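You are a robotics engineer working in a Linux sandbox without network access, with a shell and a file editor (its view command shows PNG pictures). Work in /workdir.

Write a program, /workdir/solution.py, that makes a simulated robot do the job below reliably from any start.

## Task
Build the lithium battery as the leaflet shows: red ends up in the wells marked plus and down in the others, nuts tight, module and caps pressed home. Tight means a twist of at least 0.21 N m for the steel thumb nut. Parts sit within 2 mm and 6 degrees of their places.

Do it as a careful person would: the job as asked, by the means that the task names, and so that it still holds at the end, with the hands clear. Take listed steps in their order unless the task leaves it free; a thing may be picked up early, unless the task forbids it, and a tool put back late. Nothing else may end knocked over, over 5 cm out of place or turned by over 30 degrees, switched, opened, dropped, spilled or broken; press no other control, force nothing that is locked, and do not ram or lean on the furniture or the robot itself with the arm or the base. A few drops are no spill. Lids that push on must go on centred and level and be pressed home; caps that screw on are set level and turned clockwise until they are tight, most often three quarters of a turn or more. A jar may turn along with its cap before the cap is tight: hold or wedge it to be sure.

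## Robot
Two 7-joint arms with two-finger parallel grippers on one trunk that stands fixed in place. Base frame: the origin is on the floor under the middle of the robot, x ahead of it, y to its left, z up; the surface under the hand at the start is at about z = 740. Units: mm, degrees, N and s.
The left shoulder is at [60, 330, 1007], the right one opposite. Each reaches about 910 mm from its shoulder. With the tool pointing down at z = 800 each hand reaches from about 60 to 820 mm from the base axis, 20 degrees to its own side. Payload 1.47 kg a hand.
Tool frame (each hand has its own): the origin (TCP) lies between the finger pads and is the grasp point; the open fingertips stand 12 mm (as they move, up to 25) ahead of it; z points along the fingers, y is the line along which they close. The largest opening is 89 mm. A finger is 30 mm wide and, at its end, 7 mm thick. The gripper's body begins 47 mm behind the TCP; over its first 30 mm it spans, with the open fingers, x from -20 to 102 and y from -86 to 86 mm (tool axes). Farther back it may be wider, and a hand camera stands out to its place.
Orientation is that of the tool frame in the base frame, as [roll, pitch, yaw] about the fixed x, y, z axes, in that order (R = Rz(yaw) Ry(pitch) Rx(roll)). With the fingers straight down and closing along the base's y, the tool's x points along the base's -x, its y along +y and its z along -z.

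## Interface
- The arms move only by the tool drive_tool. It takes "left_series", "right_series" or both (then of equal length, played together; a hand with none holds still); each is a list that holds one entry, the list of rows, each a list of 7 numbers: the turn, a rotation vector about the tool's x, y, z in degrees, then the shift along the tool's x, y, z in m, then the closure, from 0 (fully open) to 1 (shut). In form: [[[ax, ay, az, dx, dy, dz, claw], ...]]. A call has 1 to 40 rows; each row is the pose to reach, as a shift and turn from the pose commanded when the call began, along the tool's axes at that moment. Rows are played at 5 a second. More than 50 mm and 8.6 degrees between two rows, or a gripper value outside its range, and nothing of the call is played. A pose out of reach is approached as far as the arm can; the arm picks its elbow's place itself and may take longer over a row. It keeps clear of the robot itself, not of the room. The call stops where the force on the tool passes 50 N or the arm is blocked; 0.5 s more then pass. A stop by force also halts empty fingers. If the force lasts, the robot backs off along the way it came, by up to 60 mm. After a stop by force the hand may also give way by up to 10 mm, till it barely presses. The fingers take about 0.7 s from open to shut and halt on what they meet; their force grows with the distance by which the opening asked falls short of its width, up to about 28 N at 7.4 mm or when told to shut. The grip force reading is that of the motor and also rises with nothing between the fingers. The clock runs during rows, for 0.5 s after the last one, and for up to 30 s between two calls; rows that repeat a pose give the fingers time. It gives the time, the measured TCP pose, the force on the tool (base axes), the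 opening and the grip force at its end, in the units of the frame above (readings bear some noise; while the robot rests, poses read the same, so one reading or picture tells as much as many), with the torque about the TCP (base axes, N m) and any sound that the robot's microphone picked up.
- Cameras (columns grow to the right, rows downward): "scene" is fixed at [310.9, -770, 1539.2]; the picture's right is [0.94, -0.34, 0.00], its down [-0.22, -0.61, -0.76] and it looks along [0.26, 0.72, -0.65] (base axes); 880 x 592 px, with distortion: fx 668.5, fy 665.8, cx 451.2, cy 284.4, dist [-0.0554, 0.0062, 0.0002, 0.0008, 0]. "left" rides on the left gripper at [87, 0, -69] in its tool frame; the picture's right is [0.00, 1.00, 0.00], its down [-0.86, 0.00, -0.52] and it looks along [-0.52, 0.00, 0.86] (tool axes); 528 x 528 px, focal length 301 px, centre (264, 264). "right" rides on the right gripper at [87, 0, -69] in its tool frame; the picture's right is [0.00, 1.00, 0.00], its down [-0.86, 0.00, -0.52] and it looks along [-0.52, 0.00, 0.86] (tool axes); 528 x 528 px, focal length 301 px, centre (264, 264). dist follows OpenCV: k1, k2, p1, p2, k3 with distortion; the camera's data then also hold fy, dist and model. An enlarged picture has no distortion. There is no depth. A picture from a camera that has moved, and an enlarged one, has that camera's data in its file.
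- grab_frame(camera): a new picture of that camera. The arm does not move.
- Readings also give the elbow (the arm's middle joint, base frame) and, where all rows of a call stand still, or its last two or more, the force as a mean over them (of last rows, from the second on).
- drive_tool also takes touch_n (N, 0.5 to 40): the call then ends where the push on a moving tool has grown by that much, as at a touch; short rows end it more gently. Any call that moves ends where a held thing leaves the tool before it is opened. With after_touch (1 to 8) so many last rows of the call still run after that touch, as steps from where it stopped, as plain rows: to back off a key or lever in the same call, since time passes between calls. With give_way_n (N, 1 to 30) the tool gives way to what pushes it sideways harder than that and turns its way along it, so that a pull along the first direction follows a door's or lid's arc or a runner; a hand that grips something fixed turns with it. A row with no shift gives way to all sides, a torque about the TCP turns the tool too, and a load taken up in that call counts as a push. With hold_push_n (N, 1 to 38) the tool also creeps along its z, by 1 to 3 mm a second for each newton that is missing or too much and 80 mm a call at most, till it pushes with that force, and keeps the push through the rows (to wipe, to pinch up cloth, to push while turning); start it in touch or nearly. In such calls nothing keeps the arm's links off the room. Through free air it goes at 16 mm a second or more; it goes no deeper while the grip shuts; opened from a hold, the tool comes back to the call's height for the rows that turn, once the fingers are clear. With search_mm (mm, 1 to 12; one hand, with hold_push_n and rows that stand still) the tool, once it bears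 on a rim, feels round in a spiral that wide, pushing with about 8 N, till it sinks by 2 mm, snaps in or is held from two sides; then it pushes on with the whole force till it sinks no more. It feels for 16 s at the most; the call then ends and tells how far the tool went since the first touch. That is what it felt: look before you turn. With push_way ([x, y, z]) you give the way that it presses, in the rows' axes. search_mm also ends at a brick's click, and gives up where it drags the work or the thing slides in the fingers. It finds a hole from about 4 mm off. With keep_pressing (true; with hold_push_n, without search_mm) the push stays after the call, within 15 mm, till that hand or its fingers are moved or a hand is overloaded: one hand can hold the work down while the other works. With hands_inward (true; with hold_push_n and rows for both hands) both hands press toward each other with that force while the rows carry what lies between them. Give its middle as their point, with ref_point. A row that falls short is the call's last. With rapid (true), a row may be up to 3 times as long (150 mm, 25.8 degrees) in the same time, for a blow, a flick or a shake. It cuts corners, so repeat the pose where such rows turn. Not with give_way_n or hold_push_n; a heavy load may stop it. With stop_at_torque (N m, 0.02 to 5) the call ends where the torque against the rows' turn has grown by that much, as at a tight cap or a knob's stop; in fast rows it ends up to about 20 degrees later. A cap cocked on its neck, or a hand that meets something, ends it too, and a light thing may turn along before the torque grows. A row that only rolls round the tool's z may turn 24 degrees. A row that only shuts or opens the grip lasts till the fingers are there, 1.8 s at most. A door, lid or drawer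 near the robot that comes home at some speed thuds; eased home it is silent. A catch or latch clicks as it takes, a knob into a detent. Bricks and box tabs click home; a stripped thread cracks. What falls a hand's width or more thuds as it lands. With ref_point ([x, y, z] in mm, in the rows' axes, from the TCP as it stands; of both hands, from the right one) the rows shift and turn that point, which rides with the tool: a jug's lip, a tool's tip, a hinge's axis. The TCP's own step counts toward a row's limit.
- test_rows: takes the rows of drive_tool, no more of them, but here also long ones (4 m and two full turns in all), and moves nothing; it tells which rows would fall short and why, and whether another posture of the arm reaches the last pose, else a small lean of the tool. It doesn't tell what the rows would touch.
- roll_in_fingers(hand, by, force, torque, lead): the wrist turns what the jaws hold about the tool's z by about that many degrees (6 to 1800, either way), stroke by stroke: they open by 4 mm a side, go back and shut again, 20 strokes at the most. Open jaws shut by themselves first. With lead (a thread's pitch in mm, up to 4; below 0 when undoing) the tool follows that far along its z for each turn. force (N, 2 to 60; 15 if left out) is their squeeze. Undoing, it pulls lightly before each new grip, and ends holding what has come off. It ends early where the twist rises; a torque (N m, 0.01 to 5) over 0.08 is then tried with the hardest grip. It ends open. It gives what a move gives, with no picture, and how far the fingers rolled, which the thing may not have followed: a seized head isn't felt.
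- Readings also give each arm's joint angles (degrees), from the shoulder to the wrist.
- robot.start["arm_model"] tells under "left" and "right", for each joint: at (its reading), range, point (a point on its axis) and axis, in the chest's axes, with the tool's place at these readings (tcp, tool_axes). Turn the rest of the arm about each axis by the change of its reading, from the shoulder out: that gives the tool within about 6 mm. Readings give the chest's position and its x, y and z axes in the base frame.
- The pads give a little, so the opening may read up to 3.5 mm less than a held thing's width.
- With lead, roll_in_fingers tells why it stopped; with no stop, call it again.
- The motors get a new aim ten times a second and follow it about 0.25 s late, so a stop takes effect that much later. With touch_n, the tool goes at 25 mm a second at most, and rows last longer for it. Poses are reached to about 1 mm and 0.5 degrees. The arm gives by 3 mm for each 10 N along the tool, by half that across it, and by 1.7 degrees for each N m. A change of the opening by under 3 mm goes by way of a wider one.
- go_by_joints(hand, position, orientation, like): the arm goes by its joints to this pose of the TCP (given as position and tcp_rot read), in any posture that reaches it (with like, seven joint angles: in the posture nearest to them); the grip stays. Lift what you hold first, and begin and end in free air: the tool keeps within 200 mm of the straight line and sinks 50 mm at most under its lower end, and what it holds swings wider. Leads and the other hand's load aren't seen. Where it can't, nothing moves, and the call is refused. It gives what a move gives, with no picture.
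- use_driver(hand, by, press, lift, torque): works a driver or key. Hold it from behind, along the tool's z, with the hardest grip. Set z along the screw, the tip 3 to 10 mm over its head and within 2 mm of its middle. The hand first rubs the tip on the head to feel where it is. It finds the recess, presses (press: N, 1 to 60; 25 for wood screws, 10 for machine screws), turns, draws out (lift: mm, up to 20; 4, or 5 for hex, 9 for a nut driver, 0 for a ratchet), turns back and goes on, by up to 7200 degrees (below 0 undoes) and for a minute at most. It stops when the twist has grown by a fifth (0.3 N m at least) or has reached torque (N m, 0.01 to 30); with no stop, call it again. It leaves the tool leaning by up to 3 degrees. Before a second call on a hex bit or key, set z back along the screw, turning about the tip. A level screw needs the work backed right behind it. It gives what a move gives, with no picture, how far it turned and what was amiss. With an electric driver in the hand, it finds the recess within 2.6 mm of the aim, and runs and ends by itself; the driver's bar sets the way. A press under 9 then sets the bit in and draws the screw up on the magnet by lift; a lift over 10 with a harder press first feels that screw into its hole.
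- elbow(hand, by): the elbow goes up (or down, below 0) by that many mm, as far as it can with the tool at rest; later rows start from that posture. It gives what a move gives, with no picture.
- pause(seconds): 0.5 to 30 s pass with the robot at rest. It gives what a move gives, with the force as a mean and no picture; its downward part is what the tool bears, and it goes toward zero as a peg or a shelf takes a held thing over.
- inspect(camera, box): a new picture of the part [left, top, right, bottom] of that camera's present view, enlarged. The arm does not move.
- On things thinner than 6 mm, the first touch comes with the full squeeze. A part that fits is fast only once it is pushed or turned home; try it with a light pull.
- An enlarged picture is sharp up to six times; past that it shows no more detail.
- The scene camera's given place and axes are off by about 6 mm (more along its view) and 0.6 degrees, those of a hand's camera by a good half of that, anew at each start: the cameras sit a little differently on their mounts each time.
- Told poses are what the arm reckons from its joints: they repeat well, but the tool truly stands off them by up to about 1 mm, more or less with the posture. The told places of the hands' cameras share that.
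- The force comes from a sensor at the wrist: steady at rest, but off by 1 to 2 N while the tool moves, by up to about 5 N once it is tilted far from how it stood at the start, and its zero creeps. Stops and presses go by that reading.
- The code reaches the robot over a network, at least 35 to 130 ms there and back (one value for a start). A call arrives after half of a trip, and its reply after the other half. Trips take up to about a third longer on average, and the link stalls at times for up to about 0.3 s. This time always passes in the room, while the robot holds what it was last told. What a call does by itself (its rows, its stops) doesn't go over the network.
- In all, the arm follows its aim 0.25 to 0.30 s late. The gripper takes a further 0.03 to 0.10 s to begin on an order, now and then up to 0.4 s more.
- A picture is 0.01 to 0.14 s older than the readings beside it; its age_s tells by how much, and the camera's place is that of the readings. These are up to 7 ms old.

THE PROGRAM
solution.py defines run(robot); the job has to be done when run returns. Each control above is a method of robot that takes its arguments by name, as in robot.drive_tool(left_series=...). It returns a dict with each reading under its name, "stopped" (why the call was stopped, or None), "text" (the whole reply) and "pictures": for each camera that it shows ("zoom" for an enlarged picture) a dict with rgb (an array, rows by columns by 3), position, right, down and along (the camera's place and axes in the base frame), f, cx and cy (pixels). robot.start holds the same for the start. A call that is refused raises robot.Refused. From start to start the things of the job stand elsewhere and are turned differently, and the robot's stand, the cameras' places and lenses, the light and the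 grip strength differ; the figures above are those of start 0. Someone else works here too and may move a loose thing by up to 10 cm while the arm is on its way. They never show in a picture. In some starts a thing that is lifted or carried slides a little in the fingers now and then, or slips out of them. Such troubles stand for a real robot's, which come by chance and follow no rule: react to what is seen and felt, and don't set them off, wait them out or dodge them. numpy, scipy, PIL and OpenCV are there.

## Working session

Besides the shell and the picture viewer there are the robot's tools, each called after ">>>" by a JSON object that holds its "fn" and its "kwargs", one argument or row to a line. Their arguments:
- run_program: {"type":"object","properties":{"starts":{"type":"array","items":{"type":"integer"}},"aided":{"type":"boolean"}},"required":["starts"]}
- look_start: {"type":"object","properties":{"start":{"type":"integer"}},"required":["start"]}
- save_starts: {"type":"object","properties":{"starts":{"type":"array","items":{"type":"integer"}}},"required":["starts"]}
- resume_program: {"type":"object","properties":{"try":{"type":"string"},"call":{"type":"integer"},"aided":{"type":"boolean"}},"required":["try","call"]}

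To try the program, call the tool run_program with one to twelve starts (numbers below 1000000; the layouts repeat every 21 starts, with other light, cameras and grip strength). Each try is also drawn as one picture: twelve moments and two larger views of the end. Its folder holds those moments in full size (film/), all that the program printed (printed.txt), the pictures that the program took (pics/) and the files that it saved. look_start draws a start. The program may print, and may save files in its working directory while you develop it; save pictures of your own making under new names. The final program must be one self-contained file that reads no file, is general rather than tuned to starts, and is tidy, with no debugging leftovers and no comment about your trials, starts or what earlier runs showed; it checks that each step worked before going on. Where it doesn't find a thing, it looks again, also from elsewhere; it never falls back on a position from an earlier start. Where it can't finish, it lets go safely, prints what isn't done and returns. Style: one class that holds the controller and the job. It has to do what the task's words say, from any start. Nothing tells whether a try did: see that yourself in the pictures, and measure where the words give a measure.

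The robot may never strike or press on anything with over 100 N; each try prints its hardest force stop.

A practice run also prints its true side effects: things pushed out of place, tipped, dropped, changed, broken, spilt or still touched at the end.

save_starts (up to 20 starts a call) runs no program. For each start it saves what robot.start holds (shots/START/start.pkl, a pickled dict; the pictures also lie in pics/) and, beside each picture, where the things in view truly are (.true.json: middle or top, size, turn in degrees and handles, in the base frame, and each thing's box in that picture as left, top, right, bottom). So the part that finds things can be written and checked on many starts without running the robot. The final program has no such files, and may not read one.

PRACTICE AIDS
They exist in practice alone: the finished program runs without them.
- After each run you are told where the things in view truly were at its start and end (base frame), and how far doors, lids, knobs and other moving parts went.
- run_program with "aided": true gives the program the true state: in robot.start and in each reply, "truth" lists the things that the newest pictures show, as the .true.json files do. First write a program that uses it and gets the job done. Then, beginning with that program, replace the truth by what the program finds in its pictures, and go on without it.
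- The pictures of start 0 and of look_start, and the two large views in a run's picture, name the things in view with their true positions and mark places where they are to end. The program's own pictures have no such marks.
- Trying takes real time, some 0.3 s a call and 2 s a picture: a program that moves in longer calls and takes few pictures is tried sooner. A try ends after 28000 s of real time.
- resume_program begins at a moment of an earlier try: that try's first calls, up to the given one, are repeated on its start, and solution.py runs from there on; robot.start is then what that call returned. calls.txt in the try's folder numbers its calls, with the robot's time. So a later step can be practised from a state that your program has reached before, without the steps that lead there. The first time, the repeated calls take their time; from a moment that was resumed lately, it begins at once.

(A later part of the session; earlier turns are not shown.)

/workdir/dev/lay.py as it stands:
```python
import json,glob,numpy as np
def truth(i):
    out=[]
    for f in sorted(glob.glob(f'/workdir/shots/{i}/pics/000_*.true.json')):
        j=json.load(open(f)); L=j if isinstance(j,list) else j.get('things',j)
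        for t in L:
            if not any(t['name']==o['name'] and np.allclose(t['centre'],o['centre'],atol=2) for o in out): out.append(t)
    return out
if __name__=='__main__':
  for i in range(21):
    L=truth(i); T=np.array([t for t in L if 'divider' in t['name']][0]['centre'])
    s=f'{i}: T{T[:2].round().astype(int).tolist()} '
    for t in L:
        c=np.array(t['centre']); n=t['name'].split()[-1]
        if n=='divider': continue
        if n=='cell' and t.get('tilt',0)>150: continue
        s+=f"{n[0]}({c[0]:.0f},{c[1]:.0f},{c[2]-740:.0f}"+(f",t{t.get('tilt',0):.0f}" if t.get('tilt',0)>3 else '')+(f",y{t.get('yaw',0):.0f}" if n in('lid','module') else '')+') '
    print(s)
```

```bash
cd /workdir && cat src/a_head.py
```

```text
"""Builds the lithium battery of the leaflet with a two-armed robot.

Every part is a small model of boxes and rods.  The hand cameras find the parts
by their outlines; a planner picks the hand, the grip and, where a part lies the
wrong way or too far off, a place to set it down and take it anew.  Each step is
checked by touch, sound or sight before the next one begins.

Lengths are in mm, angles in degrees, poses are 4 x 4 matrices.
"""
from types import SimpleNamespace as Record

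import cv2
import numpy as np
from scipy.spatial.transform import Rotation

X, Y, Z = np.eye(3)
TABLE = 740.0
HANDS = ("left", "right")


def frame(turn=(0, 0, 0), shift=(0, 0, 0)):
    """Poses from rotation vectors and shifts."""
    turn, shift = np.broadcast_arrays(np.asarray(turn, float), np.asarray(shift, float))
    pose = np.zeros(turn.shape[:-1] + (4, 4))
    matrices = Rotation.from_rotvec(np.radians(turn.reshape(-1, 3))).as_matrix()
    pose[..., :3, :3] = matrices.reshape(turn.shape + (3,))
    pose[..., :3, 3] = shift
    pose[..., 3, 3] = 1
    return pose


def turned(axis, angles):
    return frame(np.multiply.outer(angles, axis))


def shifted(shift):
    return frame(shift=shift)


def inverse(pose):
    result = np.array(pose)
    result[..., :3, :3] = np.swapaxes(pose[..., :3, :3], -1, -2)
    result[..., :3, 3] = -(result[..., :3, :3] @ pose[..., :3, 3:])[..., 0]
    return result


def spun(pose, vectors):
    return vectors @ np.swapaxes(pose[..., :3, :3], -1, -2)


def placed(pose, points):
    offset = pose[..., :3, 3]
    return spun(pose, points) + (offset if pose.ndim == 2 else offset[..., None, :])


def turn_of(pose):
    return np.degrees(Rotation.from_matrix(pose[..., :3, :3]).as_rotvec())


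def length(vectors):
    return np.linalg.norm(vectors, axis=-1)


def angle_between(a, b):
    return np.degrees(np.arccos(np.clip((a * b).sum(-1), -1, 1)))


def lattice(*ranges):
    return np.stack(np.meshgrid(*ranges, indexing="ij"), -1).reshape(-1, len(ranges))


def about(pose, turn, point):
    """The pose after a turn (base axes) about a point."""
    return frame(turn, point) @ shifted(-np.asarray(point)) @ pose


def tool_at(position, heading=0.0, tilt=0.0):
    """Fingers down with the camera toward the heading; a tilt swings the fingertips that way."""
    return frame(heading * Z, position) @ turned(Y, -tilt) @ turned(X, 180)


# ---------------------------------------------------------------- shapes
# A colour is the direction, in log RGB, in which a face differs from what lies beside it.
RED, BLUE, GREEN = np.array([[1.4, -1.4, 0], [-1.6, 0, 1.6], [-2, 2, 0]])
YELLOW, LIGHT = np.array([[-1.5, 3, -1.5], [0.8, 0.8, 0.8]])
DARK, UNWOODEN, ANY = -LIGHT, 1.6 * BLUE, np.zeros(3)


def edge(points, normal, hidden, outward, colour, radius=0.0):
    """Edge samples of a face.  They show while its normal faces the camera and `hidden` does not."""
    tangent = np.cross(normal, outward) if np.any(normal) else outward
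    columns = np.broadcast_arrays(points, tangent, normal, hidden, colour)
    return np.hstack([*columns, np.full((len(points), 1), radius)])


def spread(extent):
    count = int(np.clip(np.sqrt(extent) * 1.3, 2, 24))
    return ((np.arange(count) + 0.5) / count - 0.5) * extent


def block(x, y, z0, z1, size_x, size_y, sides=None, top=None, rounding=0.0):
    """A box, or a flat mark where z0 == z1; `sides` colours its outline, `top` its upper face."""
    centre, half = np.array([x, y, (z0 + z1) / 2]), np.array([size_x, size_y, z1 - z0]) / 2
    core, samples = half - rounding, []
    for i, j, s, t in lattice(range(3), range(3), (1, -1), (1, -1)):
        marked = top is not None and (i, s) == (2, 1)
        if i != j and (marked or sides is not None):
            normal, outward, k = s * np.eye(3)[i], t * np.eye(3)[j], 3 - i - j
            points = centre + core * (normal + outward) + np.outer(spread(2 * core[k]), np.eye(3)[k])
            samples.append(edge(points, normal, outward * (not marked), outward, top if marked else sides, rounding))
    return [[*centre, *half, 0]] * (z1 > z0), samples


def rod(x, y, z0, z1, diameter, sides=None, top=None, bottom=None, rounding=(0.0, 0.0)):
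    """An upright cylinder, or a round mark where z0 == z1; `rounding` is for its lower and upper rim."""
    centre, radius = np.array([x, y, (z0 + z1) / 2]), diameter / 2
    angles = np.linspace(0, 2 * np.pi, int(np.clip(diameter, 10, 24)), endpoint=False)
    radial, samples = np.c_[np.cos(angles), np.sin(angles), 0 * angles], []
    for normal, face, fillet in ((-Z, bottom, rounding[0]), (Z, top, rounding[1])):
        points = centre + radial * (radius - fillet) + normal * ((z1 - z0) / 2 - fillet)
        if face is not None:
            samples.append(edge(points, normal, 0 * Z, radial, face, fillet))
        elif sides is not None:
            samples.append(edge(points, normal, radial, radial, sides, fillet))
        if sides is not None:
            samples.append(edge(points, radial, normal, normal, sides, fillet))
            axis = centre + np.outer(spread(z1 - z0 - 2 * max(rounding)), Z)
            samples.append(edge(axis, 0 * Z, 0 * Z, normal, sides, radius))
    return [[*centre, radius, radius, (z1 - z0) / 2, 1]] * (z1 > z0), samples


def skin(solids, spacing):
    """Points on the surfaces of solids."""
    clouds = []
    for *centre, a, b, c, is_rod in solids:
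        half = np.array([a, b, c])
        points = lattice(*[np.linspace(-1, 1, int(np.ceil(2 * h / spacing)) + 1) for h in half])
        points = points[abs(points).max(1) == 1]
        if is_rod:
            points[:, :2] *= (abs(points[:, :2]).max(1) / (length(points[:, :2]) + 1e-9))[:, None]
        clouds.append(centre + points * half)
    return np.vstack(clouds)


def shape(pieces, rests=None, step=5.0, cue=None, rotary=False):
    """A model.  It is looked for in its `rests` (turns), every `step` mm where its middle shows the `cue`."""
    solids = np.array([solid for piece in pieces for solid in piece[0]], float)
    samples = np.vstack([rows for piece in pieces for rows in piece[1]])
    hull = skin(solids, max(4, solids[:, 3:6].max() / 12))
    return Record(solids=solids, samples=samples, hull=hull, size=length(hull).max(),
                  rests=rests, step=step, cue=cue, rotary=rotary)


def rolled(rolls, count, widest=180):
    """Turns by each roll about y and then by `count` yaws."""
    yaws = np.linspace(-widest, widest, count, endpoint=False)
    return (turned(Z, yaws)[:, None] @ turned(Y, np.array(rolls, float))).reshape(-1, 4, 4)


ENDWISE = turned(Y, np.array([0.0, 180.0]))
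# Wells in the leaflet's order, back row first: x, y and whether the red end is up.
WELLS = [(33 - 66 * row, 100 - 40 * i, (i + row) % 2 == 0) for row in range(2) for i in range(6)]
WELL_FLOOR, LID_SEAT, STUD_Y, STUD_TOP = 9.0, 71.0, 137.0, 95.0
CONNECTOR_TOP, TERMINALS = 27.5, {"black cap": (-33, 98), "red cap": (-33, -98)}


def well_signs(x, y, plus):
    z = WELL_FLOOR + 0.6
    if plus:
        return [rod(x, y, z, z, 26, top=RED), block(x, y, z, z, 4, 16, top=LIGHT), block(x, y, z, z, 16, 4, top=LIGHT)]
    return [rod(x, y, z, z, 26, top=LIGHT), block(x, y, z, z, 4, 16, top=DARK)]


def cap(colour):
    return shape([rod(0, 0, -10, 10, 20, colour, rounding=(1, 1)), rod(0, 0, -10, -10, 11, bottom=DARK)],
                 np.r_[ENDWISE, rolled([90], 12)], 4, colour, rotary=True)


SHAPES = {
    "tray": shape([block(0, 0, 0, 11, 340, 720), block(0, 0, 11, 11, 324, 704, top=UNWOODEN)]
                  + [rod(x, y, 11, 21, 44, top=-UNWOODEN) for x, y in lattice((-95, -29, 37, 103), (201, 263, 325))]
                  + [block(x, -299, 11, 25, 7, 82, -UNWOODEN) for x in (89, 112)]
                  + [block(x, -200, 11, 27, 24, 24, -UNWOODEN) for x in (-62, 82)],
                  rolled([0], 12, 24), 12),
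    "leaflet": shape([block(0, 0, 0, 320, 4, 410, UNWOODEN)], rolled([30], 10, 25), 16),
    "holder": shape([block(0, 0, 0, 6, 116, 310, DARK), block(-36, -136, 6, 6, 36, 30, top=RED),
                     block(0, 0, 6, WELL_FLOOR, 106, 240)]
                    + [block(x, 0, 6, 27.5, 3.5, 240) for x in (-51.25, -14.75, 14.75, 51.25)]
                    + [block(x, y, 6, 27.5, 40, 7) for x, y in lattice((33, -33), np.linspace(-120, 120, 7))]
                    + [block(0, y, 6, 40, 12, 16) for y in (98, -98)]
                    + [rod(0, y, 6, STUD_TOP, 8) for y in (STUD_Y, -STUD_Y)]
                    + [sign for well in WELLS for sign in well_signs(*well)],
                    rolled([0], 20, 50), 7),
    "lid": shape([block(0, 0, 8, 13, 106, 310, DARK), block(0, 0, 13, CONNECTOR_TOP, 24, 60, top=LIGHT),
                  block(0, 11, CONNECTOR_TOP, CONNECTOR_TOP, 4.2, 18.2, top=DARK),
                  block(0, -14, CONNECTOR_TOP, CONNECTOR_TOP, 4.2, 10.2, top=DARK),
                  rod(-33, -98, 13, 14.5, 28, top=RED), rod(-33, 98, 13, 14.5, 28, top=ANY)]
                 + [block(x, 0, 0, 8, 2, 310) for x in (52, -52)]
                 + [block(x, y, 14, 14, 16, 56, top=LIGHT) for x, y in ((33, 80), (33, 0), (33, -80), (-33, 40), (-33, -40))]
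                 + [rod(0, y, 13, 13, 9.6, top=DARK) for y in (STUD_Y, -STUD_Y)]
                 + [rod(x, y, 14.5, 30, 9, ANY, rounding=(0, 1.2)) for x, y in TERMINALS.values()],
                 rolled([0], 60), 8, LIGHT),
    "divider": shape([block(0, 0, -33, 33, 2, 200, YELLOW)], rolled([0], 36, 90), 5, YELLOW),
    "cell": shape([rod(0, 0, -35, 23, 32, BLUE, rounding=(1.5, 0)), rod(0, 0, 23, 35, 32, RED, rounding=(0, 1.5)),
                   rod(0, 0, 35, 35, 12, top=-RED)],
                  np.r_[ENDWISE, rolled([90], 20)], 6, BLUE, rotary=True),
    "module": shape([block(0, 0, -8, 8, 30, 68, GREEN, rounding=1.5), block(0, -21, 8, 8, 24, 18, top=-GREEN),
                     block(0, 11, -18, -8, 3.8, 18, DARK), block(0, -14, -18, -8, 3.8, 10, DARK)],
                    rolled([0, 36, -36, 90, -90, 180], 24), 5, GREEN),
    "red cap": cap(RED),
    "black cap": cap(DARK),
    "nut": shape([rod(0, 0, -1, 11, 27.2, ANY, top=ANY), rod(0, 0, -11, -1, 16, ANY, bottom=ANY),
                  rod(0, 0, 11, 11, 8.6, top=DARK), rod(0, 0, -11, -11, 8.6, bottom=DARK)],
                 np.r_[ENDWISE, rolled([90, 68], 12)], 3, ANY, rotary=True),
    "stud": shape([rod(0, 0, -10, 0, 8, LIGHT, rounding=(0, 1.4))], rotary=True),
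}
COUNTS = {"tray": 1, "leaflet": 1, "holder": 1, "lid": 1, "divider": 1, "cell": 12,
          "module": 1, "red cap": 1, "black cap": 1, "nut": 2}


def fingertip(gap):
    """How far the fingertips stand ahead of the TCP."""
    return np.sqrt(55 ** 2 - (gap / 2 - 9) ** 2) - 30.04


def finger_solids(gap):
    tip, inner = fingertip(gap), gap / 2
    return np.array([block(0, side * (inner + y), tip - z0, tip - z1, width, thick)[0][0] for side in (1, -1)
                     for y, z0, z1, width, thick in ((3.5, 38, 0, 30, 7), (10, 38, 10, 16, 6))])


def hand_solids(gap):
    """The gripper without its fingers: links, body, camera and wrist."""
    tip, inner = fingertip(gap), gap / 2
    links = [block(0, side * (inner + y), tip - z0, tip - z1, 24, thick) for side in (1, -1)
             for y, z0, z1, thick in ((14, 50, 26, 22), (18, 62, 38, 36), (22, 80, 50, 52))]
    body = [block(7, 0, -80, -47, 56, 104), block(-1, 0, -155, -80, 74, 104), block(-43, 0, -115, -80, 26, 34),
            block(96, 0, -98, -64, 36, 26), block(60, 0, -128, -88, 50, 16), rod(0, 0, -290, -155, 90)]
    return np.array([piece[0][0] for piece in links + body])


def entry(solids, origin, direction, shrink=0.0):
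    """For each solid and ray, after how many direction lengths the ray enters it (inf if it misses)."""
    solids = solids[:, None]
    origin, half = origin - solids[..., :3], np.maximum(solids[..., 3:6] - shrink, 0.1)
    direction = np.where(abs(direction) < 1e-9, 1e-9, direction)
    near, far = (-half * np.sign(direction) - origin) / direction, (half * np.sign(direction) - origin) / direction
    near, far = near.max(-1), far.min(-1)
    a = (direction[..., :2] ** 2).sum(-1)
    middle = -(origin[..., :2] * direction[..., :2]).sum(-1) / a
    spare = half[..., 0] ** 2 - ((origin[..., :2] + middle[..., None] * direction[..., :2]) ** 2).sum(-1)
    chord = np.where(solids[..., 6] > 0, np.sign(spare) * np.sqrt(abs(spare) / a), np.inf)
    near, far = np.maximum(near, middle - chord), np.minimum(far, middle + chord)
    return np.where((near < far) & (far > 0), near, np.inf)


class Trouble(Exception):
    """A step did not go as planned."""


class BatteryBuilder:
    """The controller of both arms and the job that it does."""
```

```bash
cd /workdir && cat src/c_sight.py dev/off.py dev/ds.py dev/t1.py
```

```text
    # ------------------------------------------------------------ sight

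    def make_view(self, picture, hand, tool, gap):
        """A picture with its camera's pose; the hand's own pixels are blanked."""
        told = np.eye(4)
        told[:3] = np.column_stack([picture[key] for key in ("right", "down", "along", "position")])
        view = Record(hand=hand, told=told, f=picture["f"], centre=np.array([picture["cx"], picture["cy"]]) - 0.5)
        blank = np.zeros(picture["rgb"].shape[:2], np.uint8)
        for solid in np.r_[finger_solids(gap), hand_solids(gap)[:7]]:
            corners = placed(inverse(self.camera(view)) @ tool, skin([solid + [0, 0, 0, 1, 1, 1, 0]], 8))
            pixels = self.pixels(view, corners[corners[:, 2] > 10])
            cv2.fillConvexPoly(blank, cv2.convexHull(np.clip(pixels, -3e4, 3e4).astype(np.int32)), 1)
        view.image = cv2.GaussianBlur(picture["rgb"].astype(np.float32), (0, 0), 0.8) + 10
        view.image[blank > 0] = np.nan
        return view

    def camera(self, view):
        return view.told @ self.mount[view.hand]

    @staticmethod
    def pixels(view, points):
        return points[..., :2] * (view.f / np.maximum(points[..., 2:], 1e-3)) + view.centre

    def colours(self, view, points, image=None):
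        """The picture's values at points in the camera's axes; nan where it shows nothing."""
        pixels = self.pixels(view, points.reshape(-1, 3)).astype(np.float32)
        padded = np.resize(np.clip(pixels, -9, 9999), (len(pixels) // 1024 + 1, 1024, 2))
        values = cv2.remap(view.image if image is None else image, padded, None, cv2.INTER_LINEAR,
                           borderValue=(np.nan,) * 3)
        return values.reshape(padded.size // 2, -1)[:len(pixels)].reshape(points.shape[:-1] + (-1,))

    def hidden(self, view, points, things):
        """Which points lie behind the things."""
        eye, covered = self.camera(view)[:3, 3], np.zeros(len(points), bool)
        for thing in things:
            back = inverse(thing.pose)
            covered |= (entry(thing.shape.solids, placed(back, eye), spun(back, points - eye), 0.5) < 1).any(0)
        return covered

    @staticmethod
    def outline(samples, eyes):
        """For eyes in a shape's axes: which samples show, where, and their outward directions."""
        point, tangent, normal, behind = (samples[:, i:i + 3] for i in (0, 3, 6, 9))
        sight = eyes[..., None, :] - point
        shows = ((sight * normal).sum(-1) >= 0) & ((sight * behind).sum(-1) <= 0)
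        outward = np.cross(tangent, sight)
        outward /= length(outward)[..., None] + 1e-9
        return shows, point + outward * samples[:, 15:], outward

    @staticmethod
    def contrast(step, colour):
        """How well steps in relative brightness per channel go with the colours of their edges."""
        return np.where(colour.any(-1), (step * colour).sum(-1), 1.5 * length(step))

    def evidence(self, model, poses, views, reach):
        """How well the outline stands out at each pose, comparing points `reach` inside and outside it."""
        samples = model.samples[np.linspace(0, len(model.samples) - 1, min(len(model.samples), 150)).astype(int)]
        total = np.zeros(len(poses))
        for view in views:
            local = inverse(self.camera(view)) @ poses
            aside = abs(self.pixels(view, local[:, :3, 3]) - len(view.image) / 2).max(1)
            inside = np.flatnonzero(aside < len(view.image) / 2 + view.f * model.size / abs(local[:, 2, 3]))
            for batch in np.array_split(inside, len(inside) // 1000 + 1):
                shows, points, outward = self.outline(samples, inverse(local[batch])[:, :3, 3])
                rows, columns = np.nonzero(shows)
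                if len(rows):
                    points, outward = placed(local[batch], points)[shows], spun(local[batch], outward)[shows]
                    step = np.log(self.colours(view, points - reach * outward) / self.colours(view, points + reach * outward))
                    gain = np.nan_to_num(np.clip(self.contrast(step, samples[columns, 12:15]), 0, 1) - 0.25)
                    total[batch] += np.bincount(rows, gain, len(batch))
        return total

    def match_edges(self, thing, view, reach, visible):
        """Looks across the outline for the picture's edges: points, directions, offsets, strengths, pixel sizes."""
        camera = self.camera(view)
        shows, points, outward = self.outline(thing.shape.samples, placed(inverse(thing.pose), camera[:3, 3]))
        shows &= visible
        points, outward = placed(thing.pose, points[shows]), spun(thing.pose, outward[shows])
        local, across = placed(inverse(camera), points), spun(inverse(camera), outward)
        pixel = abs(local[:, 2]) / view.f
        stride = np.maximum(reach / 10, 0.4 * pixel)[:, None]
        steps = np.arange(-13, 14)
        profile = self.colours(view, local[:, None] + (stride * steps)[..., None] * across[:, None])
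        seen = np.isfinite(profile[:, 9:18]).all((1, 2))
        profile, stride = profile[seen], stride[seen]
        change = (profile[:, :-4] - profile[:, 4:]) / np.nanmean(profile, 1, keepdims=True)
        strength = np.nan_to_num(self.contrast(change, thing.shape.samples[shows][seen][:, None, 12:15]))
        before, at, after = strength[:, :-2], strength[:, 1:-1], strength[:, 2:]
        peaks = np.where((at >= before) & (at >= after), np.clip(at, 0, 0.8) / (1 + (steps[3:-3] / 8) ** 2), 0)
        pick = np.arange(len(peaks)), peaks.argmax(1)
        between = (before - after)[pick] / np.minimum(2 * (before - 2 * at + after)[pick], -1e-6)
        offset = (steps[3:-3][pick[1]] + np.clip(between, -0.5, 0.5)) * stride[:, 0]
        return points[seen], outward[seen], offset, np.clip((peaks[pick] - 0.05) / 0.15, 0, 1), pixel[seen]

    def unhidden(self, thing, view, others):
        eye = placed(inverse(thing.pose), self.camera(view)[:3, 3])
        shows, points, _ = self.outline(thing.shape.samples, eye)
        points = placed(thing.pose, points)
        shows &= np.isfinite(self.colours(view, placed(inverse(self.camera(view)), points))[:, 0])
        if shows.any():
            near = [t for t in others if t is not thing
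                    and length(t.pose[:2, 3] - thing.pose[:2, 3]) < t.shape.size + thing.shape.size + 100]
            shows[shows] = ~self.hidden(view, points[shows], near + [thing])
        return shows

    def fit(self, things, views, reach, doubt=(20, 20, 20, 20, 20, 20), axes=np.eye(4), hand=None):
        """Draws the things' outlines onto the pictures' edges, and with `hand` corrects that camera's mount too.

        `doubt` says how far each pose may be off: shifts and turns about the given axes.
        Each thing gets its `quality` (the share of its outline found), `seen` and `merit`.
        """
        starts, size = [thing.pose for thing in things], 6 * len(things) + 6
        stiffness = np.kron(np.eye(2), axes[:3, :3]) @ np.diag(np.array(doubt, float) ** -2) @ np.kron(np.eye(2), axes[:3, :3].T)
        reaches = [reach, reach] + list(np.geomspace(reach, 0.8, int(1.5 * np.log2(reach)) + 2)[1:])
        for turn, reach in enumerate(reaches + [0.8]):
            if turn in (0, len(reaches) - 1):
                visible = [[self.unhidden(thing, view, self.things) for view in views] for thing in things]
            rows, found = [np.zeros((0, size + 3))], [[np.zeros(0)] for _ in things]
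            for i, thing in enumerate(things):
                for view, mask in zip(views, visible[i]):
                    if not mask.any():
                        continue
                    points, outward, offset, strength, pixel = self.match_edges(thing, view, reach, mask)
                    row = np.zeros((len(points), size + 3))
                    row[:, 6 * i:6 * i + 6] = np.c_[outward, np.radians(np.cross(points - thing.pose[:3, 3], outward))]
                    if view.hand == hand:
                        back = inverse(self.camera(view))
                        across = spun(back, outward)
                        row[:, -9:-3] = -np.c_[across, np.radians(np.cross(placed(back, points), across))]
                    row[:, -3:] = np.c_[offset, strength, np.hypot(0.6 * pixel, 0.15)]
                    rows.append(row)
                    found[i].append(strength * (abs(offset) < 0.45 + 1.2 * pixel))
            if turn == len(reaches):
                break
            rows = np.vstack(rows)
            slope, (offset, strength, noise) = rows[:, :-3], rows[:, -3:].T
            prior, pull = np.eye(size) * 1e-2, np.zeros(size)
            for i, (thing, start) in enumerate(zip(things, starts)):
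                part = slice(6 * i, 6 * i + 6)
                prior[part, part] = 10 * stiffness
                pull[part] = 10 * stiffness @ np.r_[start[:3, 3] - thing.pose[:3, 3], turn_of(start @ inverse(thing.pose))]
            step, noise = np.zeros(size), np.maximum(noise, reach / 5)
            for _ in range(5):
                weight = strength / (noise ** 2 + (offset - slope @ step) ** 2)
                step = np.linalg.solve(slope.T * weight @ slope + prior, slope.T @ (weight * offset) + pull)
            for thing, move in zip(things, step.reshape(-1, 6)):
                thing.pose = shifted(move[:3]) @ about(thing.pose, move[3:], thing.pose[:3, 3])
            if hand:
                self.mount[hand] = self.mount[hand] @ frame(step[-3:], step[-6:-3])
        for thing, hits in zip(things, map(np.concatenate, found)):
            thing.seen, thing.quality, thing.merit = len(hits), hits.sum() / max(len(hits), 1), (hits - 0.4).sum()

"""offline harness"""
import sys; sys.path.insert(0,'/workdir/dev')
from ds import *
import time
src=''.join(open(f).read() for f in sorted(glob.glob('/workdir/src/*.py')))
open('/workdir/dev/built.py','w').write(src)
from built import *
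def toolof(d):
    p,r=d['tcp'][d['hand']]; F=np.eye(4); F[:3,:3]=Rotation.from_euler('xyz',r,degrees=True).as_matrix(); F[:3,3]=p; return F
def bare():
    b=BatteryBuilder.__new__(BatteryBuilder); b.mount={h:np.eye(4) for h in HANDS}; b.things=[]; return b
def mk(b,d,gap=88.8):
    v=b.make_view(d,d['hand'],toolof(d),gap); v.name=d['name']; return v
def thing(kind,pose): return Record(kind=kind,shape=SHAPES[kind],pose=pose)
def show(b,v,things,gamma=.7):
    im=(255*(np.clip(np.nan_to_num(v.image-10,nan=90),0,255)/255)**gamma).astype('B')[:,:,::-1].copy()
    for t in things:
        m=b.unhidden(t,v,b.things)
        if not m.any(): continue
        P,O,off,st,px=b.match_edges(t,v,.8,m)
        uv=b.pixels(v,placed(inverse(b.camera(v)),P)); ok=st*(abs(off)<.45+1.2*px)>.5
        for u,o in zip(uv,ok): cv2.circle(im,tuple((u*16).astype(int).tolist()),20,(0,255,0) if o else (255,0,255),-1,cv2.LINE_AA,4)
    return im
def desc(t): return f"{t.kind} {t.pose[:3,3]} {turn_of(t.pose)} q{t.quality:.2f} n{t.seen}"
def rigid(F): return np.r_[F[:3,3],turn_of(F)]
import sys; sys.path.insert(0,'/workdir/dev')
from geo import *; from mont import mont; from lay import truth
import glob,functools
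np.set_printoptions(suppress=True,precision=2,linewidth=200)
def data(l):
    r=glob.glob(f'/workdir/runs/01[01]_start{105+l}')[0].split('/')[-1]
    return {d['name']:d for d in load(r)}
def crop(d,P,half,n=130):
    P=np.array(P,float); u=proj(d,P); r=d['f']*half/((P-d['position'])@d['along'])
    if min(u)<r*.6 or max(u)>528-r*.6: return None
    M=np.array([[n/2/r,0,n/2-u[0]*n/2/r],[0,n/2/r,n/2-u[1]*n/2/r]])
    return cv2.warpAffine(d['rgb'][:,:,::-1],M,(n,n),flags=cv2.INTER_CUBIC)
from off import *
for l in (16,1,7,20,3,9):
    D=data(l); tr=truth(l); T=np.array([t for t in tr if 'divider' in t['name']][0]['centre']); T[2]=751
    b=bare()
    for h in HANDS:
        V=[mk(b,D[f'{h}_cal{k}']) for k in range(4)]+[mk(b,D[f'{h}_holder'])]
        H=thing('holder',shifted(T+[65,200,0])); L=thing('lid',shifted(T+[-95,200,0])); b.things=[H,L]
        t0=time.time(); b.fit([H,L],V,8,doubt=(9,9,.1,.1,.1,5),hand=h)
        print(l,h,'mount',rigid(b.mount[h]),'H',rigid(H.pose)-np.r_[T+[65,200,0],0,0,0],'L',rigid(L.pose)-np.r_[T+[-95,200,0],0,0,0],'q %.2f %.2f'%(H.quality,L.quality),'%.1fs'%(time.time()-t0))
        if l==16 and h=='right': cv2.imwrite('/workdir/view/a.png',mont([show(b,V[k],b.things) for k in (0,2,4)],3))
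```

```bash
cd /workdir && cat dev/geo.py dev/kin.py dev/xp.py dev/base.py dev/mont.py; python3 dev/lay.py
```

```text
import numpy as np, cv2, pickle
def ray(pic,uv):
    uv=np.array(uv,float).reshape(-1,2)
    K=np.array([[pic['f'],0,pic['cx']],[0,pic.get('fy',pic['f']),pic['cy']],[0,0,1]])
    n=cv2.undistortPoints(uv[:,None],K,np.array(pic.get('dist',[0,0,0,0,0]),float)).reshape(-1,2)
    return n[:,:1]*pic['right']+n[:,1:]*pic['down']+pic['along']
def onz(pic,uv,z):
    d=ray(pic,uv); return pic['position']+d*((z-pic['position'][2])/d[:,2:])
def tri(obs):
    A=np.zeros((3,3));b=np.zeros(3)
    for pic,uv in obs:
        d=ray(pic,uv)[0]; d/=np.linalg.norm(d); M=np.eye(3)-np.outer(d,d); A+=M; b+=M@pic['position']
    return np.linalg.solve(A,b)
def start(i): return pickle.load(open(f'/workdir/shots/{i}/start.pkl','rb'))
def load(run):
    L=pickle.load(open(f'/workdir/runs/{run}/log.pkl','rb'))
    for d in L: d['rgb']=cv2.imread(f'/workdir/runs/{run}/'+d['name']+'.png')[:,:,::-1].copy()
    return L
def proj(d,P):
    P=P-d['position']; z=P@d['along']
    return np.stack([d['cx']+d['f']*(P@d['right'])/z, d['cy']+d.get('fy',d['f'])*(P@d['down'])/z],-1)
def ortho(d,x0,x1,y0,y1,z,s):
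    """rows: x descending; cols: y descending"""
    X,Y=np.meshgrid(np.arange(x1,x0,-1/s),np.arange(y1,y0,-1/s),indexing='ij')
    uv=proj(d,np.stack([X,Y,np.full_like(X,z)],-1)).astype('f')
    return cv2.remap(d['rgb'],uv[...,0],uv[...,1],cv2.INTER_LINEAR)
def turn(axis, deg):
    return Rot.from_rotvec(np.asarray(axis, float) * np.radians(deg)).as_matrix()
class Arm:
    def __init__(s, m, chest):
        s.at=np.array(m['at']); s.lim=np.array(m['range']); s.pt=np.array(m['point'])+chest; s.ax=np.array(m['axis']); s.ax/=np.linalg.norm(s.ax,axis=1)[:,None]
        s.tcp=np.array(m['tcp'])+chest; s.R=Rot.from_matrix(np.array(m['tool_axes']).T).as_matrix()
        s.side=np.sign(s.pt[0,1])
    def fk(s,q):
        Rs=Rot.from_rotvec(s.ax*np.radians(q-s.at)[:,None]).as_matrix()
        R=np.eye(3); t=np.zeros(3); P=np.zeros((7,3)); A=np.zeros((7,3))
        for i in range(7):
            P[i]=R@s.pt[i]+t; A[i]=R@s.ax[i]
            R=R@Rs[i]; t=P[i]-R@s.pt[i]
        return R@s.tcp+t,R@s.R,P,A
    def ik(s,p,R,seed=None):
        d=p-s.pt[0]
        q=np.array([-s.side*np.degrees(np.arctan2(d[1],d[0])),10,0,90,0,80,0.]) if seed is None else np.array(seed,float)
        if seed is None:
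            E=s.fk(q)[1].T@R; q[6]=np.degrees(np.arctan2(E[1,0]-E[0,1],E[0,0]+E[1,1]))*np.sign(s.ax[6]@s.R[:,2])
        free=[0,1,3,4,5,6]
        for it in range(40):
            t,Q,P,A=s.fk(q)
            e=np.r_[p-t,200*Rot.from_matrix(R@Q.T).as_rotvec()]
            if np.abs(e).max()<0.05: break
            J=np.c_[np.cross(A,t-P),200*A].T[:,free]
            dq=np.linalg.solve(J.T@J+100*np.eye(6),J.T@e); dq*=min(1,0.4/np.abs(dq).max())
            q[free]+=np.degrees(dq)
        else: return None
        q[6]=(q[6]+180)%360-180
        return q
class Dev2(Dev):
    def __init__(s,robot):
        Dev.__init__(s,robot); s.arm={h:Arm(robot.start['arm_model'][h],np.array([0,0,1007.])) for h in ('left','right')}
    def jgo(s,h,p,R):
        p=np.array(p,float); q=s.arm[h].ik(p,R.as_matrix()); t=time.time(); t0=s.r['time_s']
        try: r=s.robot.go_by_joints(hand=h,position=p.tolist(),orientation=R.as_euler('xyz',degrees=True).tolist(),like=q.tolist())
        except s.robot.Refused as e: print('REFUSED',e,q); return
        s.r.update(r); a,Q=s.pose(h)
        print('jgo',h,p,'err',np.round(a-p,1),np.round((Q*R.inv()).as_rotvec(degrees=True),2),'q',np.round(q),'dq',np.round(np.array(r[h+'_joint angles'])-q,1),'dt %.1f real %.1f'%(r['time_s']-t0,time.time()-t),r['stopped'] or '')
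        return r
    def show(s,h): print('   ',h,'J',s.r[h+'_joint angles'],'t',s.r['time_s'])
np.set_printoptions(suppress=True,precision=2,linewidth=200)
def ori(heading,tilt=0.0): return down(heading+180,tilt)
def viewpose(target,heading,tilt,slant,dist):
    """camera at dist from target; ray is slant degrees off vertical (camera displaced toward heading)."""
    R=ori(heading,tilt); a=np.radians(heading); s=np.radians(slant)
    c=np.array(target,float)+dist*np.array([np.cos(a)*np.sin(s),np.sin(a)*np.sin(s),np.cos(s)])
    return c-R.apply([87,0,-69]),R
class X(Dev2):
    def __init__(s,robot):
        if 'arm_model' not in robot.start: robot.start['arm_model']=ARM_MODEL
        Dev2.__init__(s,robot)
        for h in ('left','right'):
            if s.r[h+'_finger_gap']<85: s.claw[h]=1.0 if s.r[h+'_finger_force']>10 else 1-s.r[h+'_finger_gap']/88.9
    def J(s,h,p,R):
        p=np.array(p,float); q=s.arm[h].ik(p,R.as_matrix())
        r=s.robot.go_by_joints(hand=h,position=p.tolist(),orientation=R.as_euler('xyz',degrees=True).tolist(),like=q.tolist()); s.r.update(r)
        if r['stopped']: print('J stopped',r['stopped'])
        s.cmd=getattr(s,'cmd',{}); s.cmd[h]=(p,R)
    def M(s,h,p,R=None,step=45,note=None,hold=0,**k):
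        """rows relative to the last commanded pose"""
        p0,R0=s.cmd[h]; R=R0 if R is None else R; p=np.array(p,float)
        rv=(R0.inv()*R).as_rotvec(degrees=True); dp=R0.inv().apply(p-p0)
        n=max(1,int(np.ceil(max(np.linalg.norm(dp)/step,np.linalg.norm(rv)/8))))
        rows=[[float(v) for v in np.r_[rv*i/n,dp*i/n/1000,s.claw[h]]] for i in range(1,n+1)]
        rows+=rows[-1:]*hold
        r=s.drive(h,rows,**k); q,Q=s.pose(h)
        s.cmd[h]=(q,Q) if (r['stopped'] or 'hold_push_n' in k or 'give_way_n' in k) else (p,R)
        if note is not None: print(note,'to',p,'err',q-p,(Q*R.inv()).as_rotvec(degrees=True),'F',r[h+'_ft_force'],'M',r[h+'_moment'],'gap',r[h+'_finger_gap'],'t',r['time_s'],r['stopped'] or '', s.extra(r))
        return r
    def extra(s,r):
        return [l for l in r['text'].split('\n') if not l.startswith(('left_','right_','chest','time_s','truth','left joints','right joints','stopped')) and l.strip()]
    def G(s,h,gap,note=None):
        s.claw[h]=1-gap/88.9; r=s.drive(h,[[0,0,0,0,0,0,s.claw[h]]])
        if note is not None: print(note,'gap',r[h+'_finger_gap'],'f',r[h+'_finger_force'],'F',r[h+'_ft_force'],'t',r['time_s'],s.extra(r))
    def exit(s):
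        A=s.arm['left']; q=np.array(s.r['left_joint angles']); q[0]+=20; q[6]+=30
        s.J('right',[450,-330,1100],ori(0,0)); p,R=A.fk(q)[:2]
        s.r.update(s.robot.go_by_joints(hand='left',position=p.tolist(),orientation=Rot.from_matrix(R).as_euler('xyz',degrees=True).tolist(),like=q.tolist()))
        s.J('left',[520,200,1100],ori(0,0))
    def shot(s,h,P,half,name,heading,tilt,slant,dist):
        s.J(h,*viewpose(P,heading,tilt,slant,dist)); s.zoom(h,P,half,name)
def run(robot):
    import contextlib,traceback
    with contextlib.redirect_stdout(open('out.txt','w')):
        try: go(X(robot))
        except Exception: traceback.print_exc(file=__import__('sys').stdout)
Z=np.array([0,0,1.])
import numpy as np, cv2, time, pickle
from scipy.spatial.transform import Rotation as Rot

def down(yaw=0.0, tilt=0.0):
    """yaw 0: camera toward the robot. tilt>0: camera side goes up."""
    return Rot.from_euler('z', yaw, degrees=True) * Rot.from_euler('y', 180, degrees=True) * Rot.from_euler('y', tilt, degrees=True)

class Dev:
    def __init__(s, robot):
        s.robot=robot; s.r=dict(robot.start); s.claw={'left':0,'right':0}; s.log=[]
    def pose(s,h):
        return np.array(s.r[h+'_position'],float), Rot.from_euler('xyz', s.r[h+'_tcp_rot'], degrees=True)
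    def rows(s,h,pts,step=45,astep=8):
        p0,R0=s.pose(h); rows=[]; p,R=p0,R0
        for q,Q in pts:
            q=np.array(q,float); rv=(R.inv()*Q).as_rotvec()
            n=max(1,int(np.ceil(max(np.linalg.norm(q-p)/step,np.degrees(np.linalg.norm(rv))/astep))))
            for k in range(1,n+1):
                Rk=R*Rot.from_rotvec(rv*k/n); pk=p+(q-p)*k/n
                rows.append(list((R0.inv()*Rk).as_rotvec(degrees=True))+list(R0.inv().apply(pk-p0)/1000)+[s.claw[h]])
            p,R=q,Q
        return [[float(v) for v in r] for r in rows]
    def drive(s,h,rows,**k):
        r=s.robot.drive_tool(**{h+'_series':[rows]},**k); s.r.update(r); return r
    def go(s,h,p,R=None,step=45,**k):
        if R is None: R=s.pose(h)[1]
        r=s.drive(h,s.rows(h,[(p,R)],step),**k)
        q,Q=s.pose(h)
        print('go',h,np.round(p,1),'err',np.round(q-p,1),np.round((Q*R.inv()).as_rotvec(degrees=True),2),'F',r[h+'_ft_force'],r['stopped'] or '')
        return r
    def grip(s,h,c):
        s.claw[h]=c; r=s.drive(h,[[0,0,0,0,0,0,c]]); print('grip',c,r[h+'_finger_gap'],r[h+'_finger_force'],r['time_s']); return r
    def keep(s,name,pic,h):
        d=dict(pic); d['name']=name; d['hand']=h; d['tcp']={k:(s.r[k+'_position'],s.r[k+'_tcp_rot']) for k in ('left','right')}
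        cv2.imwrite(name+'.png',pic['rgb'][:,:,::-1]); d.pop('rgb'); s.log.append(d); pickle.dump(s.log,open('log.pkl','wb'))
        return pic
    def frame(s,h,name):
        return s.keep(name,s.robot.grab_frame(camera=h)['pictures'][h],h)
    def zoom(s,h,P,half,name):
        p,R=s.pose(h); c=p+R.apply([87,0,-69])
        ax=R.apply([[0,1,0],[-.8557,0,-.5174],[-.5174,0,.8557]]); v=ax@(np.array(P)-c)
        u=264+300.6*v[:2]/v[2]; w=300.6*half/v[2]
        box=[int(max(0,u[0]-w)),int(max(0,u[1]-w)),int(min(528,u[0]+w)),int(min(528,u[1]+w))]
        z=s.robot.inspect(camera=h,box=box); print(name,box,z['text'],z['pictures']['zoom']['rgb'].shape)
        return s.keep(name,z['pictures']['zoom'],h)
import sys, cv2, numpy as np
def mont(paths, cols, scale=1.0, labels=None):
    ims=[cv2.imread(p) if isinstance(p,str) else p for p in paths]
    ims=[cv2.resize(i,None,fx=scale,fy=scale,interpolation=cv2.INTER_AREA if scale<1 else cv2.INTER_CUBIC) for i in ims]
    h=max(i.shape[0] for i in ims); w=max(i.shape[1] for i in ims)
    rows=(len(ims)+cols-1)//cols
    out=np.zeros((rows*h,cols*w,3),np.uint8)
    for k,i in enumerate(ims):
        r,c=divmod(k,cols); out[r*h:r*h+i.shape[0],c*w:c*w+i.shape[1]]=i
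        if labels: cv2.putText(out,str(labels[k]),(c*w+4,r*h+18),cv2.FONT_HERSHEY_SIMPLEX,0.6,(0,255,255),2)
    return out
if __name__=='__main__':
    out,cols,scale=sys.argv[1],int(sys.argv[2]),float(sys.argv[3])
    ps=sys.argv[4:]
    cv2.imwrite(out,mont(ps,cols,scale,[p.split('/')[-1][:-4] for p in ps]))
0: T[520, -239] c(317,301,35) c(598,340,35) c(669,363,35) c(539,372,16,t90) c(741,247,16,t90) c(747,200,16,t90) l(439,-56,25,y96) n(734,-381,11,t180) n(701,-282,11) 
1: T[520, -239] c(373,259,46) c(740,147,16,t90) c(631,355,35) c(573,371,35) c(675,-41,46) c(677,300,46) l(425,-39,25,y-90) n(405,-327,22) n(649,-282,22) 
2: T[470, -289] c(395,319,35) c(273,157,35) c(515,303,35) c(299,245,46) c(334,303,35) c(648,122,35) l(375,-89,25,y-90) n(417,-461,12,t64) n(612,-467,11) 
3: T[420, -239] c(560,383,16,t90) c(575,250,46) c(253,228,46) c(610,91,35) c(405,360,35) c(332,355,35) l(325,-39,25,y-90) n(370,-451,11,t180) n(612,-102,11) 
4: T[570, -239] c(723,149,46) c(540,370,35) c(373,134,35) c(780,78,16,t90) c(728,304,46) c(702,369,35) l(475,-39,25,y-90) n(760,-45,11) n(410,-286,22) 
5: T[520, -239] c(343,179,46) c(323,-26,35) c(320,286,35) c(490,367,35) c(674,363,35) l(425,-39,25,y-90) n(465,-294,22) n(556,-416,14,t90) m(715,-122,11,t36,y53) 
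6: T[470, -289] c(589,331,35) c(551,319,16,t90) c(676,111,16,t90) c(351,303,35) c(446,314,35) c(623,163,46) l(375,-89,25,y-90) n(273,-236,14,t90) n(625,-235,22) 
7: T[620, -289] c(481,291,35) c(457,214,46) c(697,327,35) c(623,334,35) c(802,165,35) c(775,239,46) l(525,-89,25,y-90) n(773,-291,22) n(672,-478,11) 
8: T[420, -239] c(574,269,46) c(274,285,46) c(243,141,46) c(649,132,16,t90) c(596,197,35) c(302,348,35) l(325,-39,25,y-90) n(405,-457,11) n(263,-262,22) 
9: T[520, -239] c(374,304,46) c(486,364,35) c(704,281,35) c(587,364,35) c(727,191,16,t90) c(700,127,35) l(425,-39,25,y-90) n(382,-413,11) n(689,-237,11) 
10: T[520, -289] c(661,315,35) c(447,310,35) c(708,8,35) c(672,233,46) c(699,111,35) c(319,70,35) l(425,-89,25,y-90) n(371,-290,22) n(415,-442,22) 
11: T[520, -239] c(318,257,35) c(340,349,35) c(572,356,35) c(708,154,35) c(492,340,35) c(320,197,35) l(425,-39,25,y-90) n(369,-363,22) n(469,-461,11) 
12: T[520, -239] c(538,372,35) c(360,215,46) c(700,102,35) c(377,281,46) c(597,370,35) c(674,317,46) l(425,-39,25,y-90) n(651,-305,22) n(499,-363,22) 
13: T[620, -189] c(473,331,46) c(634,427,35) c(571,414,35) c(797,205,35) c(776,406,35) c(796,23,35) l(525,11,25,y-90) n(449,-316,22) n(628,-266,22) 
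14: T[420, -239] c(279,346,35) c(254,272,46) c(608,211,35) c(485,353,35) c(551,284,46) c(608,-17,35) l(325,-39,25,y-90) n(591,-78,13,t70) n(394,-417,14,t90) 
15: T[620, -189] c(739,392,35) c(842,210,16,t90) c(760,276,46) c(605,418,35) c(536,443,16,t90) c(447,301,46) l(525,11,25,y-90) n(508,-392,11) n(646,-253,22) 
16: T[420, -239] c(573,242,46) c(269,356,35) c(384,363,35) c(504,371,35) c(596,154,35) c(253,170,46) l(325,-39,25,y-90) n(228,-153,11) n(291,-417,11) 
17: T[620, -239] c(488,390,16,t90) c(685,363,35) c(581,224,46) c(680,306,46) c(574,342,35) c(455,174,46) l(497,-36,25,y-77) n(795,-128,11) n(496,-433,11) 
18: T[520, -189] c(316,285,35) c(699,98,35) c(699,157,35) c(445,400,35) c(737,300,16,t90) c(475,149,46) l(357,11,25,y-91) n(515,-366,14,t90) n(708,-190,11) 
19: T[570, -239] c(642,370,35) c(499,379,35) c(760,35,35) c(797,247,16,t90) c(421,278,46) c(752,-44,35) l(475,-39,25,y-90) n(700,-352,22) n(613,-426,11) 
20: T[570, -139] c(536,476,35) c(438,352,46) c(474,453,35) c(707,259,46) c(722,463,35) c(416,445,35) l(475,61,25,y-90) n(421,-140,22) n(611,-181,22) 
```

```bash
cd /workdir && sed -i 's/\* (z1 > z0), samples/* bool(z1 > z0), samples/' src/a_head.py && python3 dev/t1.py
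```

```text
16 left mount [-1.97 -0.41  6.55  0.2   0.08  0.03] H [-0.31  1.16 -0.05  0.01 -0.01 -0.05] L [-0.37  1.18 -0.1   0.01 -0.01 -0.04] q 0.89 0.93 0.2s
16 right mount [ 0.51 -1.03 14.35 -0.3   0.14 -0.31] H [ 1.13  0.38  0.02 -0.    0.01 -0.01] L [ 1.26  0.42 -0.08 -0.   -0.01 -0.04] q 0.88 0.93 0.2s
1 left mount [-0.24  1.76 -0.01 -0.09 -0.2   0.15] H [-0.73 -0.66 -0.13 -0.01 -0.01 -0.  ] L [-0.73 -0.74 -0.11  0.    0.    0.03] q 0.91 0.95 0.2s
1 right mount [ 2.92 -4.53 -3.46 -0.08 -0.1  -0.02] H [ 0.62  1.    0.07  0.   -0.03 -0.03] L [ 0.33  1.04  0.01  0.05 -0.   -0.01] q 0.89 0.94 0.2s
7 left mount [-2.22  0.26  0.32 -0.16  0.07  0.14] H [ 1.53  0.28  0.08 -0.    0.01  0.05] L [ 1.54  0.12 -0.01 -0.01 -0.02  0.05] q 0.89 0.94 0.2s
7 right mount [ 0.32  1.74 -7.71  0.09 -0.15  0.43] H [ 0.37 -0.6   0.03 -0.02  0.02 -0.01] L [ 0.37 -0.58 -0.05 -0.01 -0.   -0.02] q 0.90 0.93 0.2s
20 left mount [-2.44 -0.98  1.1  -0.24  0.08 -0.28] H [-0.19  0.71 -0.04 -0.02 -0.01 -0.11] L [-0.09  0.98 -0.11 -0.01 -0.02 -0.09] q 0.90 0.95 0.2s
20 right mount [-0.34  1.71  7.22 -0.07 -0.26 -0.18] H [ 0.94  0.58 -0.01  0.01  0.01 -0.03] L [ 0.85  0.63 -0.01  0.01 -0.01 -0.02] q 0.90 0.96 0.2s
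3 left mount [-2.28 -2.82 -6.51 -0.12 -0.15 -0.04] H [-1.69 -0.11 -0.13 -0.01  0.01  0.  ] L [-1.47 -0.15 -0.13 -0.02 -0.02 -0.01] q 0.91 0.94 0.2s
3 right mount [ 0.43  3.8  -2.39  0.01 -0.05  0.17] H [ 0.12  0.35 -0.04 -0.01 -0.01 -0.07] L [ 0.12  0.54 -0.02 -0.02 -0.   -0.08] q 0.89 0.95 0.2s
9 left mount [ 2.94 -0.85 -6.42 -0.34 -0.15  0.32] H [-0.83 -0.41 -0.09  0.03  0.02 -0.11] L [-0.64 -0.2  -0.12  0.04 -0.01 -0.09] q 0.91 0.94 0.2s
9 right mount [-5.06  0.97  5.   -0.23  0.08 -0.17] H [-0.38  1.48 -0.04  0.03 -0.01 -0.04] L [-0.48  1.51 -0.03  0.05  0.   -0.01] q 0.90 0.95 0.2s
```

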